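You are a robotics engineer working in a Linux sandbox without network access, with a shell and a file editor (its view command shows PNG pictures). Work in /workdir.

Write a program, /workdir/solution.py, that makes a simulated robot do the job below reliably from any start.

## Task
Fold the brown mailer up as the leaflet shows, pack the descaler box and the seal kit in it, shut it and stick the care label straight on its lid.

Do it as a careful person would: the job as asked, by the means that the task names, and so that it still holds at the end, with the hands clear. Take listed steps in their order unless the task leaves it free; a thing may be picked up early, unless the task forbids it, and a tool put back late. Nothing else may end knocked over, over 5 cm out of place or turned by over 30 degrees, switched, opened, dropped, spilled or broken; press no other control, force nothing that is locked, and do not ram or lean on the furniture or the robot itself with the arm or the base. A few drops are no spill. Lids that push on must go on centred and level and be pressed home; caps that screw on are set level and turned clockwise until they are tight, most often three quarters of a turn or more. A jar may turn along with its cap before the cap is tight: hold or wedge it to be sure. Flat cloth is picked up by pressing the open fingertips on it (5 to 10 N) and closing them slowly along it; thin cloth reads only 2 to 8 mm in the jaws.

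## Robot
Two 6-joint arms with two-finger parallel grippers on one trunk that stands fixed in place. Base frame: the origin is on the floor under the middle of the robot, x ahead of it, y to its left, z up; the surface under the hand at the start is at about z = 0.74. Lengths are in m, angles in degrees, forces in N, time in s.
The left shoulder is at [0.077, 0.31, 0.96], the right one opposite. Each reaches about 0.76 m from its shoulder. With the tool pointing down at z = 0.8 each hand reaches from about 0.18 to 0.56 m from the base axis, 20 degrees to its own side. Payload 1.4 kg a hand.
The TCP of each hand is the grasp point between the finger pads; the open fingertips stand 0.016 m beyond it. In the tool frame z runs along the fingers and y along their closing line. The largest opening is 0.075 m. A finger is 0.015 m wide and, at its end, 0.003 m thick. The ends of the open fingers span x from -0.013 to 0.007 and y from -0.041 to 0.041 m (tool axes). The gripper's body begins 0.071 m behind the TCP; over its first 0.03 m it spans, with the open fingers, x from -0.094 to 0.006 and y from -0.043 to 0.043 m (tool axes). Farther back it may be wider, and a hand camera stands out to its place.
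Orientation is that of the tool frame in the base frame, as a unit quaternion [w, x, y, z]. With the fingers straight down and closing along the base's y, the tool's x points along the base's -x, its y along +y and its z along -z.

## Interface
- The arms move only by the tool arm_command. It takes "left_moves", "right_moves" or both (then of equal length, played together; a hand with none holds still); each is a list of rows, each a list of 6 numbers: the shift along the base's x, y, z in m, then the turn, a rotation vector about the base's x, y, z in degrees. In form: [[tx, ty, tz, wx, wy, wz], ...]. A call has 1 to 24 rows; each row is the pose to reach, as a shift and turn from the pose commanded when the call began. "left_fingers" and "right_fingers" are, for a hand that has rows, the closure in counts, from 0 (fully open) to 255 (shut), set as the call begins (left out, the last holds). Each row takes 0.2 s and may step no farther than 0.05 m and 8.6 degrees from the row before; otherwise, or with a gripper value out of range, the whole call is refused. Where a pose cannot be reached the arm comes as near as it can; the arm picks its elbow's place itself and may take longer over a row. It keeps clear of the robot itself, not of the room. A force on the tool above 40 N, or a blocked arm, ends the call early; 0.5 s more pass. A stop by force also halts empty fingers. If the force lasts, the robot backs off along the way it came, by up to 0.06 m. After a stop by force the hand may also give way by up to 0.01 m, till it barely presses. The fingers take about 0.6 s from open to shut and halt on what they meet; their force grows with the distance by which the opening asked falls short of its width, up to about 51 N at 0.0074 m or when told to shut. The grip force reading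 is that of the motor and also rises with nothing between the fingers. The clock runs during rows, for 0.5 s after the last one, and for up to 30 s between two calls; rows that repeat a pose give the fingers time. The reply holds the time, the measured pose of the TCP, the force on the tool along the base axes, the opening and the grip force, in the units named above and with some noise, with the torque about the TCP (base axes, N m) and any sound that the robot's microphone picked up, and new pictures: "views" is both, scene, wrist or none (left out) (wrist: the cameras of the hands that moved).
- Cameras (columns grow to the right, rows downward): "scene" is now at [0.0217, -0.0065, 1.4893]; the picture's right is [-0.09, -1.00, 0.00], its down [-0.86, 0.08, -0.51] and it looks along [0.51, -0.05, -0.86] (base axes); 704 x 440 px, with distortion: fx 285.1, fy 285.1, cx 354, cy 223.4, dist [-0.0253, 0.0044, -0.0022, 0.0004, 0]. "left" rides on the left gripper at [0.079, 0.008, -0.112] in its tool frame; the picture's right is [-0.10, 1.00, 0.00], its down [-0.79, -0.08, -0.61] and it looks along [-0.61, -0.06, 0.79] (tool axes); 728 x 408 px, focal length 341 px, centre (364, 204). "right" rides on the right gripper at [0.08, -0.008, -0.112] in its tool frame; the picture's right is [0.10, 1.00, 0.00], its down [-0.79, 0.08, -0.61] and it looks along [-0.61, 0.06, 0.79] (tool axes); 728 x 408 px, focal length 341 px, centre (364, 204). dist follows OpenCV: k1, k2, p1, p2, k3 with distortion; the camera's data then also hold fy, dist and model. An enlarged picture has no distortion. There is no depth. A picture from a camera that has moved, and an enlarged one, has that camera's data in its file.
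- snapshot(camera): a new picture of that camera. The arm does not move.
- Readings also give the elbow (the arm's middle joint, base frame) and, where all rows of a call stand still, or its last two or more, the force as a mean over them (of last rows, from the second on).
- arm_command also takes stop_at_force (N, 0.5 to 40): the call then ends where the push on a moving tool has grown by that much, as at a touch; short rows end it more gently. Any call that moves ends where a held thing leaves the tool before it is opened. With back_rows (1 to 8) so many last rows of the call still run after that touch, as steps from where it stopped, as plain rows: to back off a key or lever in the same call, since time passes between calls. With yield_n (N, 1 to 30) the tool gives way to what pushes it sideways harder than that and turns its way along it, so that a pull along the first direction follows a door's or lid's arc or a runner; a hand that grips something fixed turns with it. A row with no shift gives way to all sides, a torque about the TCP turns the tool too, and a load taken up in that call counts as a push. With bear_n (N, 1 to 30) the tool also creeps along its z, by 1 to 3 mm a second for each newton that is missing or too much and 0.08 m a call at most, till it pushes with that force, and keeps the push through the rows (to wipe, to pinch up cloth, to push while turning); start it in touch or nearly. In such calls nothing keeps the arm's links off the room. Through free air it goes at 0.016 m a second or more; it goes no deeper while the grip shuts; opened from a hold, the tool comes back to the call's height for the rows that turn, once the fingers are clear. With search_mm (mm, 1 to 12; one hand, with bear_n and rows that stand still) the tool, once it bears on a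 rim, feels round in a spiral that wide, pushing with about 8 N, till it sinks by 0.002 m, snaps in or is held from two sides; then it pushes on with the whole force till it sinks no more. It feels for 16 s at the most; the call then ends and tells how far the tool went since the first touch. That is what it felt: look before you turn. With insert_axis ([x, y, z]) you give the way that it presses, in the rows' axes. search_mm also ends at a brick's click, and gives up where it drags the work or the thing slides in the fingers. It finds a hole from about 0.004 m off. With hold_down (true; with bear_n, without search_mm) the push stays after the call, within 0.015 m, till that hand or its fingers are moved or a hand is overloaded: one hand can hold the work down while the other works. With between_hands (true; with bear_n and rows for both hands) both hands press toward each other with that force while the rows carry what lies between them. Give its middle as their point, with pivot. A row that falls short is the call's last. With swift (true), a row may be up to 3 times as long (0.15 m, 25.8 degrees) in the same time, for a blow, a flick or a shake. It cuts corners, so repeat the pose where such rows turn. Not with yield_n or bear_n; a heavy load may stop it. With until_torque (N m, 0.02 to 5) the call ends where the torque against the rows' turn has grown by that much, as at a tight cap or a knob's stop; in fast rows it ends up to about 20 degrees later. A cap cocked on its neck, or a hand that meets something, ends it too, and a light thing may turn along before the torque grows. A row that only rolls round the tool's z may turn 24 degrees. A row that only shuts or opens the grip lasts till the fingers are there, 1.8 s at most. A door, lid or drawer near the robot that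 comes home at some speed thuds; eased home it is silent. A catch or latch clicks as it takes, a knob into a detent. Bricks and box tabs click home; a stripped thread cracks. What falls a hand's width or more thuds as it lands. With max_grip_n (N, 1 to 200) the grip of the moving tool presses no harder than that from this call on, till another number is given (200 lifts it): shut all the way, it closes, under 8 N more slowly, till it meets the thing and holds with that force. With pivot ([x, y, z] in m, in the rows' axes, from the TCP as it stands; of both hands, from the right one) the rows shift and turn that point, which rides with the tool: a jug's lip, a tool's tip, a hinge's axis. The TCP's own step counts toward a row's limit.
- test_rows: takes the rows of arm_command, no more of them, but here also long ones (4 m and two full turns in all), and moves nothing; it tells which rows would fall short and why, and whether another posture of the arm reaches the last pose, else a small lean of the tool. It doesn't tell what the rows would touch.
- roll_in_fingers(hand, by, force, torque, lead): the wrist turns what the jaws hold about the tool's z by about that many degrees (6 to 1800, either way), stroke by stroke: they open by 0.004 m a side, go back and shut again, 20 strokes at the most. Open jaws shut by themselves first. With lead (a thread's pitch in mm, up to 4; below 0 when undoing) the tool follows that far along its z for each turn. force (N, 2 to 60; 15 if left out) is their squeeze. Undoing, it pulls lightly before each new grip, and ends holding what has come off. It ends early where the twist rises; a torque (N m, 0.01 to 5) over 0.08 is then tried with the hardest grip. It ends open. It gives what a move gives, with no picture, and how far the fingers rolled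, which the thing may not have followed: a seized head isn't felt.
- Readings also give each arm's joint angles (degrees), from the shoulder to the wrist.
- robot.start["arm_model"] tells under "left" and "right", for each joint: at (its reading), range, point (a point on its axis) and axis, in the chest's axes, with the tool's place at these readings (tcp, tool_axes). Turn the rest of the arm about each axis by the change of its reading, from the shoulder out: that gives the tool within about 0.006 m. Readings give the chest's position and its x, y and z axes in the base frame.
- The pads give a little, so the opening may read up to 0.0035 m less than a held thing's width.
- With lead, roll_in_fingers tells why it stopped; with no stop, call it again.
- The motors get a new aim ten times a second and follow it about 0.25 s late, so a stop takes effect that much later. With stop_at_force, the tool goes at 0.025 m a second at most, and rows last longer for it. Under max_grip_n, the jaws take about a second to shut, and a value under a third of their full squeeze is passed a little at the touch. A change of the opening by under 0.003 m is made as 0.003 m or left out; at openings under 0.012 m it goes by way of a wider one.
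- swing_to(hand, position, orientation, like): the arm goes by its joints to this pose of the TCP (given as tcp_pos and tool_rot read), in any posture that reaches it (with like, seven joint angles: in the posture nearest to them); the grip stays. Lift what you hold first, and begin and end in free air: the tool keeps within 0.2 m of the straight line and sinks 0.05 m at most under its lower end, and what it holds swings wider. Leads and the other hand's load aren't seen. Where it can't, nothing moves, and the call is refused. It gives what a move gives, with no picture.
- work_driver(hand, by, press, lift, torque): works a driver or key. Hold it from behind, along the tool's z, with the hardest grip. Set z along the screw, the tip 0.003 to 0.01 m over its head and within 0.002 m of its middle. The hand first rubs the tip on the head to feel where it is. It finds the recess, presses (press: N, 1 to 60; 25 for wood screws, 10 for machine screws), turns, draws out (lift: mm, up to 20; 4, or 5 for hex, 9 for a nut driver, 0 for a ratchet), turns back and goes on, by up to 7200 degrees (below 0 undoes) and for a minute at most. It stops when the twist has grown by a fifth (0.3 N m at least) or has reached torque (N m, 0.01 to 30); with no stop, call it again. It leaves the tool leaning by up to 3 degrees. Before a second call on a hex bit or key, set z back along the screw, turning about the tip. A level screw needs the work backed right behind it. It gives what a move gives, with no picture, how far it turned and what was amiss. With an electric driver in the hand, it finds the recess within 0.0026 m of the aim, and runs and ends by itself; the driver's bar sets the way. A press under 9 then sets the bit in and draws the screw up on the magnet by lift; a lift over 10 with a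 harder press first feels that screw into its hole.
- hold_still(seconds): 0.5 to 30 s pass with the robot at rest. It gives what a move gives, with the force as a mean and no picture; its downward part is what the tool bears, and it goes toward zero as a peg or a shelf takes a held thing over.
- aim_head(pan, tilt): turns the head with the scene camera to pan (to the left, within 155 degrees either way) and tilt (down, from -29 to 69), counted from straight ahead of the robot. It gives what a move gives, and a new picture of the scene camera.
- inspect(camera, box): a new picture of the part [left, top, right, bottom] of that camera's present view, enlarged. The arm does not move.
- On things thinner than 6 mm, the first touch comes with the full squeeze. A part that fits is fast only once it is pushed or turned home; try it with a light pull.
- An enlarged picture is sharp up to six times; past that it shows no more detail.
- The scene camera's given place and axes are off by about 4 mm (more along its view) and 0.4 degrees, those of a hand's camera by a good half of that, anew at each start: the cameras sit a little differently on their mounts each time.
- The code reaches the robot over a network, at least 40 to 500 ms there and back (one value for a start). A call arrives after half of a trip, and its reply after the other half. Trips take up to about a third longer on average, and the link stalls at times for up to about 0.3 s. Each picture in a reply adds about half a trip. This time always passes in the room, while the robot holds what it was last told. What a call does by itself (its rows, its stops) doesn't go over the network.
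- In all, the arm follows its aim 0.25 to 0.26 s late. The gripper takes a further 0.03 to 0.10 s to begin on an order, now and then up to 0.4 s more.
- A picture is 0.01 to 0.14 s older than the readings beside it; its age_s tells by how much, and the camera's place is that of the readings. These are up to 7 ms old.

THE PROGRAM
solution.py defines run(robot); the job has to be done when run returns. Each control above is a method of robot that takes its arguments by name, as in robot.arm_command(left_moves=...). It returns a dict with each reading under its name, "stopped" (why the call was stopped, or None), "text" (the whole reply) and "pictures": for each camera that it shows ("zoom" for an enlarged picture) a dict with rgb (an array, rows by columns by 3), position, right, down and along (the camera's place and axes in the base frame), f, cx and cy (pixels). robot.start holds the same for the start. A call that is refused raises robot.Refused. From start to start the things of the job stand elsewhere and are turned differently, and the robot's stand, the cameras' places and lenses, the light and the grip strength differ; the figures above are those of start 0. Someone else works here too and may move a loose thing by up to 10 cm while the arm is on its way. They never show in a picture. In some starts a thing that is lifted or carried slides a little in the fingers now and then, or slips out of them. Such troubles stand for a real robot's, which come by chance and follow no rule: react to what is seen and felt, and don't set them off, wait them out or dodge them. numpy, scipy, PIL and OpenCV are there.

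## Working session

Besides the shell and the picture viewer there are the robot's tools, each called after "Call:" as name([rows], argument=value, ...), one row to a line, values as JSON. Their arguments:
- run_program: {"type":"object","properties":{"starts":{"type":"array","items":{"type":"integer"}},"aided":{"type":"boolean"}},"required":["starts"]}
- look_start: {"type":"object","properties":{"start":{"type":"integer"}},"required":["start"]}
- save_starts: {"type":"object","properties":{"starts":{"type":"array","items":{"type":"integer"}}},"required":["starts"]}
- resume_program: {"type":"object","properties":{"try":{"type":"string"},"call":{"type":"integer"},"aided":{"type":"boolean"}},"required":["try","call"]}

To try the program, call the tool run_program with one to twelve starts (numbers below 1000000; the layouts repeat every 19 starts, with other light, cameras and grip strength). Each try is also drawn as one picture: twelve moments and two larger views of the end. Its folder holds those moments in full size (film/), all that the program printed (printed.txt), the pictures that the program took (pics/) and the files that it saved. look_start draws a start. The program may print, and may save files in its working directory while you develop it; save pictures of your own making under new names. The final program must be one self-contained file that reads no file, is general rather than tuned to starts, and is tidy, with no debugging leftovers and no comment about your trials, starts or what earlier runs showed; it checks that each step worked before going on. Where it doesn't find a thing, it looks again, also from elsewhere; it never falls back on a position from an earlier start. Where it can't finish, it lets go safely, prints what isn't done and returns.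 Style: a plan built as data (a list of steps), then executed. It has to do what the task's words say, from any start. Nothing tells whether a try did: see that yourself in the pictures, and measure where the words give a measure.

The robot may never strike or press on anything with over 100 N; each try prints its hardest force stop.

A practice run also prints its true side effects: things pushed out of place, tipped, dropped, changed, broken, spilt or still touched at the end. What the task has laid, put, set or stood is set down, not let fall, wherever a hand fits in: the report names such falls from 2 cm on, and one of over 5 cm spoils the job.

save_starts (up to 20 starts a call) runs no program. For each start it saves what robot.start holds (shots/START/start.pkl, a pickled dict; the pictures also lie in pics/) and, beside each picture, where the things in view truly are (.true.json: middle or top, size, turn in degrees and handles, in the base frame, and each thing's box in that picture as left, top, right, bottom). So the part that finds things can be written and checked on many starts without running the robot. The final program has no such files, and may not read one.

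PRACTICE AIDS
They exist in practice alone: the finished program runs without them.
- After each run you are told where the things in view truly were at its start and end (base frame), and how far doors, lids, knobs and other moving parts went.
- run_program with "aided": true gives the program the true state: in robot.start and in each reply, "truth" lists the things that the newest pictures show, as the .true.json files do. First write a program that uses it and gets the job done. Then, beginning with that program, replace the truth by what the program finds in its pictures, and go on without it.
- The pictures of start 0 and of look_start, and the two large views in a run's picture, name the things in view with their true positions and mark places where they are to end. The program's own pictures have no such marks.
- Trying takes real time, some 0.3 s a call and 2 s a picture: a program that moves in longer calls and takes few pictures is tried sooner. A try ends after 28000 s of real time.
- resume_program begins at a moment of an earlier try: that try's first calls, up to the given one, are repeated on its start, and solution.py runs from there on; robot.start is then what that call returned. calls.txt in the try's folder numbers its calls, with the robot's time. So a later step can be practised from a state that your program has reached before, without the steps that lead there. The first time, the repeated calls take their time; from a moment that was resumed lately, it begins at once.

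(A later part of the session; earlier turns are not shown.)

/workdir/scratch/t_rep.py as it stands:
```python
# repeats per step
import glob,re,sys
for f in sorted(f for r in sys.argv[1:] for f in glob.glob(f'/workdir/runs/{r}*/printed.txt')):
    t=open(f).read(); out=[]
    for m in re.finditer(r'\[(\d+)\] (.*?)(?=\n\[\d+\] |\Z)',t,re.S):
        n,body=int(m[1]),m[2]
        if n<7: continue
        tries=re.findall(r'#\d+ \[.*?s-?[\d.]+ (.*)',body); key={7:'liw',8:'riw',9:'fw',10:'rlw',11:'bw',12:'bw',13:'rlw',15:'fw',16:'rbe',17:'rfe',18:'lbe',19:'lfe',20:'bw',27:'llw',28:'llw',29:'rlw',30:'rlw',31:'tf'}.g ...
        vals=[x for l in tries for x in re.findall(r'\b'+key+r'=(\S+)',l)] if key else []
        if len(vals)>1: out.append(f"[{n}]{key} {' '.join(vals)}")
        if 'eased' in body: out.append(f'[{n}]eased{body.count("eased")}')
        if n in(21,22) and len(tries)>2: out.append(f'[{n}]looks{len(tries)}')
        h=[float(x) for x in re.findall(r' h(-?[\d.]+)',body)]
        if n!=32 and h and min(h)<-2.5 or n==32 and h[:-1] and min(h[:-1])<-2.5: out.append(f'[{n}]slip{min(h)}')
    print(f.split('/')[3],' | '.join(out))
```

```bash
cd /workdir && cat scratch/t_pry.py | head -30; python3 scratch/t_pry.py 122 | cut -c1-220 | head -40; python3 scratch/t_rep.py 118 | cut -c1-200
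```

```text
import sys,glob,re,collections
rows=[]
for d in sorted(glob.glob('runs/*_start*')):
    n=int(d[5:8])
    if n<int(sys.argv[1]): continue
    try: t=open(d+'/printed.txt').read()
    except: continue
    if '[7] pry' not in t: continue
    s=int(d.split('start')[1]); out=[]
    for k,name in ((7,'liw'),(8,'riw'),(9,'fw'),(10,'rlw')):
        m=re.search(r'\[%d\] pry.*?(?=\n\[\d+\]|\nMOVED)'%k,t,re.S)
        if m: out.append(','.join(x for x in re.findall(r' %s=-?\d+/(-?\d+|nan)'%name,m.group(0))))
    p=re.search(r'\[7\] pry.*?#\d+ (\[.*?\])',t).group(1)
    print(n,s,s%19,p,' | '.join(out))
122 412 13 [375.9 -84.3 -92.1] 4 | 11 | 0,0,1,19 | 18
122 413 14 [ 360.2 -130.5  -97.1] 4 | 13 | 2,19 | 22
122 414 15 [398.5 -91.5 -93.2] 13 | 12 | 0,0,0,3,18 | 23
122 415 16 [368.8 -74.9 -97.2] 10 | 7 | 16 | 22
122 416 17 [369.4  15.1 -98.6] 12 | 2,5 | 15 | 23
122 417 18 [379.9 -42.6 -92.4] 9 | 8 | 1,0,0,0,1,17,23 | 20
122 419 1 [364.2   3.7 -97.9] 12 | 3 | 15 | 23
122 422 4 [363.3 -59.7 -96.3] 8 | 7 | 14 | 24
122 427 9 [392.1 -12.9 -89.2] 4 | 12 | 17 | 17
122 437 0 [355.8 -64.8 -94.6] 3 | 5 | 0,0,0,0,0,0,1,1,1
122 448 11 [ 329.7   33.9 -106.7] 12 | 2,5 | 16 | 23
122 515 2 [379.8 -85.  -93.5] 8 | 12 | 0,0,0,0,0,1,1,0,1
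118_start400 [21]looks3 | [22]looks3
118_start401 [9]fw 3/0 19/20 | [21]looks3 | [22]looks3
118_start402 [21]looks3 | [22]looks3 | [29]rlw -9/-8 -8/-8 57/54
118_start403 [21]looks3 | [22]eased2 | [22]looks3
118_start404 [21]looks3 | [22]looks3
118_start405 [21]looks3 | [22]looks3
118_start406 [8]riw 0/-0 17/10 | [21]looks3 | [22]looks3 | [30]slip-2.8
118_start407 [21]looks3 | [22]looks3
118_start408 [9]fw 1/0 1/0 1/0 2/2 13/14 | [21]looks3 | [22]looks3
118_start409 [9]fw 2/1 21/23 | [11]bw 9/11 31/31 | [11]eased3 | [21]looks3 | [22]looks3
118_start410 [11]bw 0/1 0/1 0/1 0/0 0/1 0/1 0/1 0/1 0/1
118_start411 [21]looks3 | [22]looks5
```

```bash
cd /workdir && cat scratch/t_pry3.py; grep -a -A12 "^\[9\]" runs/122_start515/printed.txt | cut -c1-120;  grep -a -A8 "^\[9\]" runs/122_start437/printed.txt | cut -c1-120; grep -a -A8 "^\[9\]" runs/122_start414/printed.txt | cut -c1-120
```

```text
import sys; sys.path.insert(0,'tools')
from L import *
import glob
FL={'pry up the left side flap':(SIDE_FLAP,-1,'left inner wall'),'pry up the right side flap':(SIDE_FLAP,1,'right inner wall'),'pry up the front wall':(FRONT_FLAP,1,'front wall'),'pry up the right lid wing':(WING_FLAP,1,'right lid wing')}
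for d in sorted(glob.glob('runs/*_start*')):
    n=int(d[5:8])
    if n not in map(int,sys.argv[1:]): continue
    try: D=pickle.load(open(d+'/dev.pkl','rb'))
    except: continue
    log=D['log']
    for i,(c,step,name,args,rep,read,aimed) in enumerate(log):
        if step in FL and name=='arm_command':
            fl,side,pn=FL[step]
            if args.get(HAND[side]+'_fingers')==0:
                look=[l for l in D['looks'] if l['call']<=c][-1]; F=Frame(*look['out'][0])
                seq=[l for l in log[i:i+14] if l[2]=='arm_command'][:7]
                def pad(p,rep):
                    tcp,tool=p[side]; w=75
                    cs=[F.into(tcp+tool@(FINGERTIP+(0,s*w/2,0)))*(side,1,1)-fl.hinge for s in (1,-1)]
                    q=max(cs,key=lambda q:q@fl.outward); return q@fl.outward,q[2]
                ang=lambda rep:([x.get('now') for x in rep.get('truth') or [] if x['name']=='brown mailer '+pn]+[None])[0]
                o=''
                for k in (1,2,3,4,5):
                    a,b=pad(seq[k][5],seq[k][4]),pad(seq[k][6],seq[k][4])
                    o+=f' | {a[0]-b[0]:5.1f} {a[1]-b[1]:4.1f}'+(f' a{ang(seq[k][4]) or 0:3.0f}' if k in (3,5) else '')
                print(n,d.split('start')[1].rjust(3),SHORT(pn) if 0 else ''.join(w[0] for w in pn.split()).rjust(3),o,'->',ang(seq[6][4]))
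[9] pry up the front wall  #157 [384.  -86.8 -91.2] e[-2.  -3.8 -0.2] s0.97 fw=1/0
  #160 [384.1 -86.7 -91.3] e[-1.9 -3.7 -0.3] s0.96 
  #164 [383.9 -86.8 -91.2] e[-2.1 -3.8 -0.2] s0.95 
  #176 [388.2 -88.5 -88.8] e[-1.8 -3.5  0.2] s0.98 fw=2/0
  #179 [388.3 -88.5 -88.8] e[-1.7 -3.5  0.2] s0.97 
  #183 [388.1 -88.6 -88.8] e[-1.9 -3.6  0.2] s0.97 
  #195 [392.4 -89.9 -86.6] e[-1.6 -3.9  0.4] s0.97 fw=1/0
Trying again to pry up the front wall, as the front wall does not stay where it was folded.
  #202 [392.5 -89.8 -86.7] e[-1.5 -3.8  0.3] s0.95 
  goal [388.5 -86.8 -90.7] [ 31. 158.  94.] [19. 92. 65. 42.] [ 67.  49.  20. 139.] 0.57 now 1.09
  #211 [390.2 -86.2 -90. ] e[-1.8 -3.2 -0. ] s0.97 
  goal [385. -86. -91.] [ 30. 154.  90.] [20. 88. 66. 42.] [ 69.  46.  19. 141.] 0.57 now 0.61
  #219 [390.3 -86.3 -90. ] e[-1.7 -3.3  0. ] s0.95 
[9] pry up the front wall  #200 [359.4 -65.7 -92.5] e[-5.6 -0.7 -0.5] s0.94 fw=0/0
  #203 [359.4 -65.6 -92.5] e[-5.6 -0.6 -0.5] s0.93 
  #207 [359.4 -65.7 -92.5] e[-5.6 -0.7 -0.5] s0.93 
  #219 [363.4 -66.5 -90.1] e[-5.6 -1.5 -0.1] s0.97 fw=4/0
  #222 [363.4 -66.5 -90.1] e[-5.6 -1.5 -0.1] s0.93 
  #226 [363.3 -66.6 -90. ] e[-5.7 -1.6 -0. ] s0.92 
  #238 [367.7 -67.3 -87.6] e[-6.3 -1.3  0.4] s0.97 fw=3/0
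Trying again to pry up the front wall, as the front wall does not stay where it was folded.
  #245 [367.8 -67.4 -87.7] e[-6.2 -1.4  0.3] s0.92 
[9] pry up the front wall  #155 [400.9 -92.4 -91.7] e[-5.1  8.6  0.3] s0.98 fw=2/0
  #167 [403.3 -92.7 -90.4] e[-4.7  8.3  0.6] s0.97 fw=0/0
  #170 [403.3 -92.7 -90.5] e[-4.7  8.3  0.5] s0.97 
  #174 [403.  -92.8 -90.4] e[-5.   8.2  0.6] s0.97 
  #186 [405.7 -93.1 -88.9] e[-4.3  8.9  0.1] s0.98 fw=3/0
Trying again to pry up the front wall, as the front wall does not stay where it was folded.
  #193 [405.7 -93.  -89. ] e[-4.3  9.   0. ] s0.96 
  goal [403. -95. -95.] [29. 78. 17.] [12. 95. 55. 42.] [ 58.  51.  18. 140.] 0.93 now 2.82
  #202 [402.6 -93.8 -94.5] e[-4.4  8.2  0.5] s0.97 
```

```bash
cd /workdir && python3 scratch/t_pry3.py 122 | grep " fw " | cut -c5-140; echo;  python3 scratch/t_pry3.py 118 | grep " fw " | cut -c5-140
```

```text
412  fw  |   1.7 -0.1 |  -5.8  4.2 |   1.4 -0.2 a  1 | -19.5  2.7 |   0.6 -0.1 a  0 -> 0.0
412  fw  |   1.2 -0.1 |  -3.0  4.2 |   0.5  0.1 a  1 | -19.7  2.4 |   0.3 -0.0 a  0 -> 0.0
412  fw  |   0.2  0.0 |  -5.3  5.0 |   0.8 -0.0 a  1 | -20.5  2.7 |  -0.1  0.0 a  0 -> 0.9
412  fw  |   1.0 -0.5 |  -1.0  0.1 |  -0.4  0.0 a  1 |  -0.4  0.0 |  -0.0 -0.7 a  1 -> 0.9
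412  fw  |   0.8 -0.1 |  -5.2  4.2 |   1.7 -0.1 a  1 | -10.4  1.8 |   0.9 -0.1 a  5 -> 44.7
413  fw  |   0.8  0.3 |  -5.5  5.0 |   1.1  0.3 a  1 | -18.6  2.8 |   0.3  0.6 a  0 -> 1.6
413  fw  |   1.3  0.4 |  -6.4  3.9 |  -1.4  0.6 a  2 |  -4.1 -0.5 |  -0.8  0.2 a  6 -> 45.2
414  fw  |   0.7 -0.5 |  -4.5  3.3 |   1.1 -0.3 a  1 | -18.9  2.6 |   1.4 -0.2 a  0 -> 0.1
414  fw  |   0.4 -0.3 |  -4.5  3.6 |   1.5 -0.2 a  1 | -20.2  2.7 |   0.9 -0.2 a  0 -> 0.1
414  fw  |   1.2 -0.3 |  -6.5  3.5 |   1.7 -0.2 a  1 | -20.8  3.4 |   0.4 -0.3 a  0 -> 0.2
414  fw  |   0.2 -0.6 |  -2.2  0.1 |  -2.2  0.1 a  0 |  -2.1  0.1 |  -0.6  0.6 a  0 -> None
414  fw  |   0.4 -0.3 |  -6.1  4.2 |   1.6 -0.5 a  1 | -19.0  4.4 |   0.3 -0.2 a  0 -> 2.6
414  fw  |   0.7 -0.3 |  -5.8  1.0 | -14.7  0.5 a  3 |  -4.2 -0.4 |  -6.9 -2.6 a 24 -> 5.6
417  fw  |   0.6 -0.0 |  -5.7  2.9 |   0.6 -0.1 a  1 | -18.5  2.3 |  -0.1 -0.2 a  0 -> 1.1
417  fw  |   1.0 -0.1 |  -6.1  4.2 |   0.6 -0.1 a  1 | -18.7  1.3 |   0.4  0.0 a  0 -> 0.0
417  fw  |   0.6 -0.1 |  -5.3  4.2 |   0.2  0.1 a  1 | -20.5  3.4 |   1.0  0.2 a  0 -> 0.1
417  fw  |   1.5  0.5 |  -1.0  1.3 |  -1.3  1.1 a  0 |  -1.2  1.1 |   1.9 27.9 a  0 -> None
417  fw  |   1.3 -0.1 |  -6.9  4.1 |   0.5  0.0 a  1 | -19.3  1.9 |  -0.3  0.2 a  0 -> 0.0
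417  fw  |   1.4  0.2 |  -3.8  4.1 |   1.1 -0.0 a  1 | -17.2  3.9 |   0.2  0.0 a  0 -> 1.0
417  fw  |   1.3  0.0 |  -5.8  3.0 |   0.6 -0.0 a  2 |  -2.0 -2.0 |   1.1  0.1 a  6 -> 44.4
417  fw  |  -1.2  0.4 |  -1.9 -1.1 |  -1.5 -1.1 a 17 |  -1.4 -1.1 |   1.0 -1.0 a 17 -> 16.7
417  fw  |   1.6 -0.0 |  -6.5  3.5 |  -0.6 -0.1 a 20 | -12.5 -1.2 |  -0.3 -0.1 a 20 -> 50.0
427  fw  |   1.2  0.8 |  -6.3  4.6 |  -1.0  0.6 a  1 |  -2.5 -1.1 |  -2.3  0.8 a  4 -> 40.4
437  fw  |   1.3 -0.3 |  -4.7  4.2 |  -0.9  0.1 a  1 | -18.2  2.6 |   0.5 -0.0 a  0 -> 0.0
437  fw  |   1.5  0.1 |  -6.9  3.6 |   0.2 -0.1 a  1 | -18.4  2.2 |  -0.8  0.1 a  0 -> 0.1
437  fw  |   2.3 -0.2 |  -7.3  3.7 |   1.2 -0.0 a  0 | -21.1  3.4 |   0.2  0.1 a  1 -> 0.0
437  fw  |   1.9  1.3 |   0.1  2.4 |   0.1  2.2 a  0 |   0.1  2.2 |  -0.6 -3.1 a  0 -> None
437  fw  |   1.7 -0.2 |  -6.1  3.9 |   0.4 -0.1 a  1 | -18.2  1.9 |  -0.3 -0.1 a  0 -> 0.0
437  fw  |   1.9 -0.2 |  -6.6  4.4 |  -0.3 -0.1 a  1 | -18.6  1.7 |  -0.1 -0.2 a  0 -> 0.0
437  fw  |   2.0 -0.2 |  -6.0  4.9 |   0.6 -0.2 a  1 | -21.0  3.0 |  -0.0 -0.2 a  1 -> 0.0
437  fw  |  -0.3  0.4 |   2.1  2.8 |   2.5  2.8 a  0 |   2.9  2.8 |  -0.6 35.1 a  0 -> 0.0
437  fw  |   2.4 -0.3 |  -4.5  5.3 |   0.3 -0.1 a  1 | -16.8  2.5 |   0.2 -0.2 a  0 -> 1.0
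437  fw  |   0.8 -0.3 |  -4.2  5.0 |   0.8 -0.2 a  2 | -16.0  1.6 |   0.4 -0.1 a  0 -> 1.1
437  fw  |   3.2 -0.1 |  -6.1  4.7 |   1.8 -0.2 a  2 | -15.9  3.1 |   0.9 -0.1 a  1 -> 1.4
448  fw  |   0.5  1.4 |  -5.5  3.8 |  -1.3  1.5 a  1 |   6.9 -22.0 |  -3.0 -23.4 a  1 -> 17.1
515  fw  |  -0.5 -0.2 |  -4.9  3.4 |   0.1 -0.2 a  1 | -20.5  3.0 |  -0.4 -0.3 a  0 -> 0.2
515  fw  |   1.6 -0.0 |  -5.7  3.0 |   0.2 -0.2 a  1 | -20.2  2.7 |  -0.6 -0.3 a  0 -> 0.4
515  fw  |   2.1 -0.1 |  -3.6  3.5 |   1.8 -0.2 a  1 | -24.5  3.9 |   0.5 -0.0 a  1 -> 0.0
515  fw  |  -0.1  0.1 |  -0.7 -0.7 |  -0.2 -0.6 a  0 |  -0.1 -0.6 |  -0.7 -0.0 a  0 -> None
515  fw  |   0.4 -0.2 |  -6.8  4.3 |   0.5  0.2 a  1 | -22.7  3.8 |   0.2  0.1 a  0 -> 0.0
515  fw  |   1.4  0.1 |  -5.1  2.8 |   0.8 -0.0 a  1 | -22.0  2.8 |   0.7  0.0 a  1 -> 0.0
515  fw  |   0.2  0.1 |  -4.0  3.6 |  -0.8 -0.0 a  1 | -21.2  3.3 |   0.5  0.2 a  0 -> 1.2
515  fw  |   1.0 -1.1 |   0.3 -0.3 |   0.2 -0.5 a  1 |   0.3 -0.5 |  -1.8 -1.0 a  1 -> None
515  fw  |   1.1 -0.0 |  -3.6  4.6 |   1.4 -0.1 a  1 | -21.1  3.8 |   0.7  0.0 a  0 -> 1.1
515  fw  |   1.6 -0.1 |  -5.4  3.8 |   0.9 -0.1 a  1 | -17.6  3.5 |   0.3 -0.2 a  0 -> 0.4
515  fw  |   1.9 -0.2 |  -4.0  2.7 |   0.8 -0.1 a  2 | -19.7  3.6 |  -0.5 -0.1 a  0 -> 1.0

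401  fw  |   1.2 -0.1 |   0.4 -0.2 | -19.8  2.8 a  0 |   0.9 -0.2 | -16.5  1.3 a  0 -> 0.4
401  fw  |   1.5 -0.3 |   0.4 -0.3 | -11.9  3.2 a  3 |  -0.3 -0.1 |  -4.2 -0.9 a 46 -> 19.9
404  fw  |   0.9  0.4 |   0.7  0.1 |  -2.6 -3.4 a 22 |  -0.3  0.1 |  -4.3 -1.4 a 46 -> 20.0
407  fw  |   1.1 -0.8 |   0.5 -0.5 |  -2.5 -0.5 a 25 |  -0.2 -0.7 |  -3.0 -1.9 a 45 -> 19.3
408  fw  |   1.0  0.5 |  -0.6  0.5 | -17.1  2.0 a  0 |  -1.0  0.6 | -16.0  1.7 a  0 -> 0.4
408  fw  |   1.7  1.0 |  -0.3  0.7 | -16.0  3.2 a  0 |  -0.7  0.6 | -16.8  1.7 a  0 -> 0.4
408  fw  |   0.6  0.7 |  -0.7  0.6 | -16.5  3.8 a  0 |   0.1  0.6 | -16.7  1.1 a  0 -> 0.4
408  fw  |   0.5  0.6 |   2.3  1.4 |   1.9  1.0 a  0 |   2.1  0.9 |   1.7 26.6 a  0 -> None
408  fw  |   1.8  0.2 |  -1.2  0.7 | -16.3  4.7 a  0 |  -0.6  0.5 | -14.8  0.1 a  2 -> 1.8
408  fw  |   1.8  0.4 |  -2.0  0.8 |  -2.4 -1.7 a 23 |  -1.0  0.7 |  -5.5 -1.2 a 14 -> 14.0
409  fw  |   0.6 -0.5 |   1.6 -0.1 | -18.3  3.4 a  0 |  -0.9 -0.2 | -16.2 -0.7 a  1 -> 0.7
409  fw  |   1.7 -0.4 |  -0.5 -0.1 |  -2.9  0.2 a 27 |  -1.0 -0.2 |  -5.8 -1.8 a 49 -> 22.8
410  fw  |   0.4  0.6 |   0.3  0.5 |  -2.9 -3.4 a 22 |   0.2  0.3 |  -2.6 -4.1 a 42 -> 18.3
```

```bash
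cd /workdir; ls; wc -l src/*; cat mk.sh
```

```text
__pycache__
b.sh
exp
last.sh
lib
mk.sh
pe.sh
pe2.sh
pics
runs
scratch
shots
solution.py
src
start0
tools
   222 src/a_geometry.py
   158 src/b_arm.py
   228 src/c_motion.py
   318 src/d_vision.py
   483 src/e_moves.py
   242 src/f_room.py
   516 src/g_job.py
   128 src/z_dev.py
  2295 total
#!/bin/bash
# mk.sh [resume.pkl] [from] [until] [experiment.py]  -> development solution.py
cd /workdir; cat src/[a-y]_*.py src/z_dev.py > solution.py
python3 - "$1" "$2" "$3" >> solution.py <<'P'
import sys; print(f"RESUME, FROM, UNTIL, PAD = {sys.argv[1]!r}, {sys.argv[2]!r}, {sys.argv[3]!r}, {__import__("os").environ.get("PAD", 0)}")
P
[ -n "$4" ] && cat "$4" >> solution.py
python3 -c "exec(open('/workdir/solution.py').read())"
```

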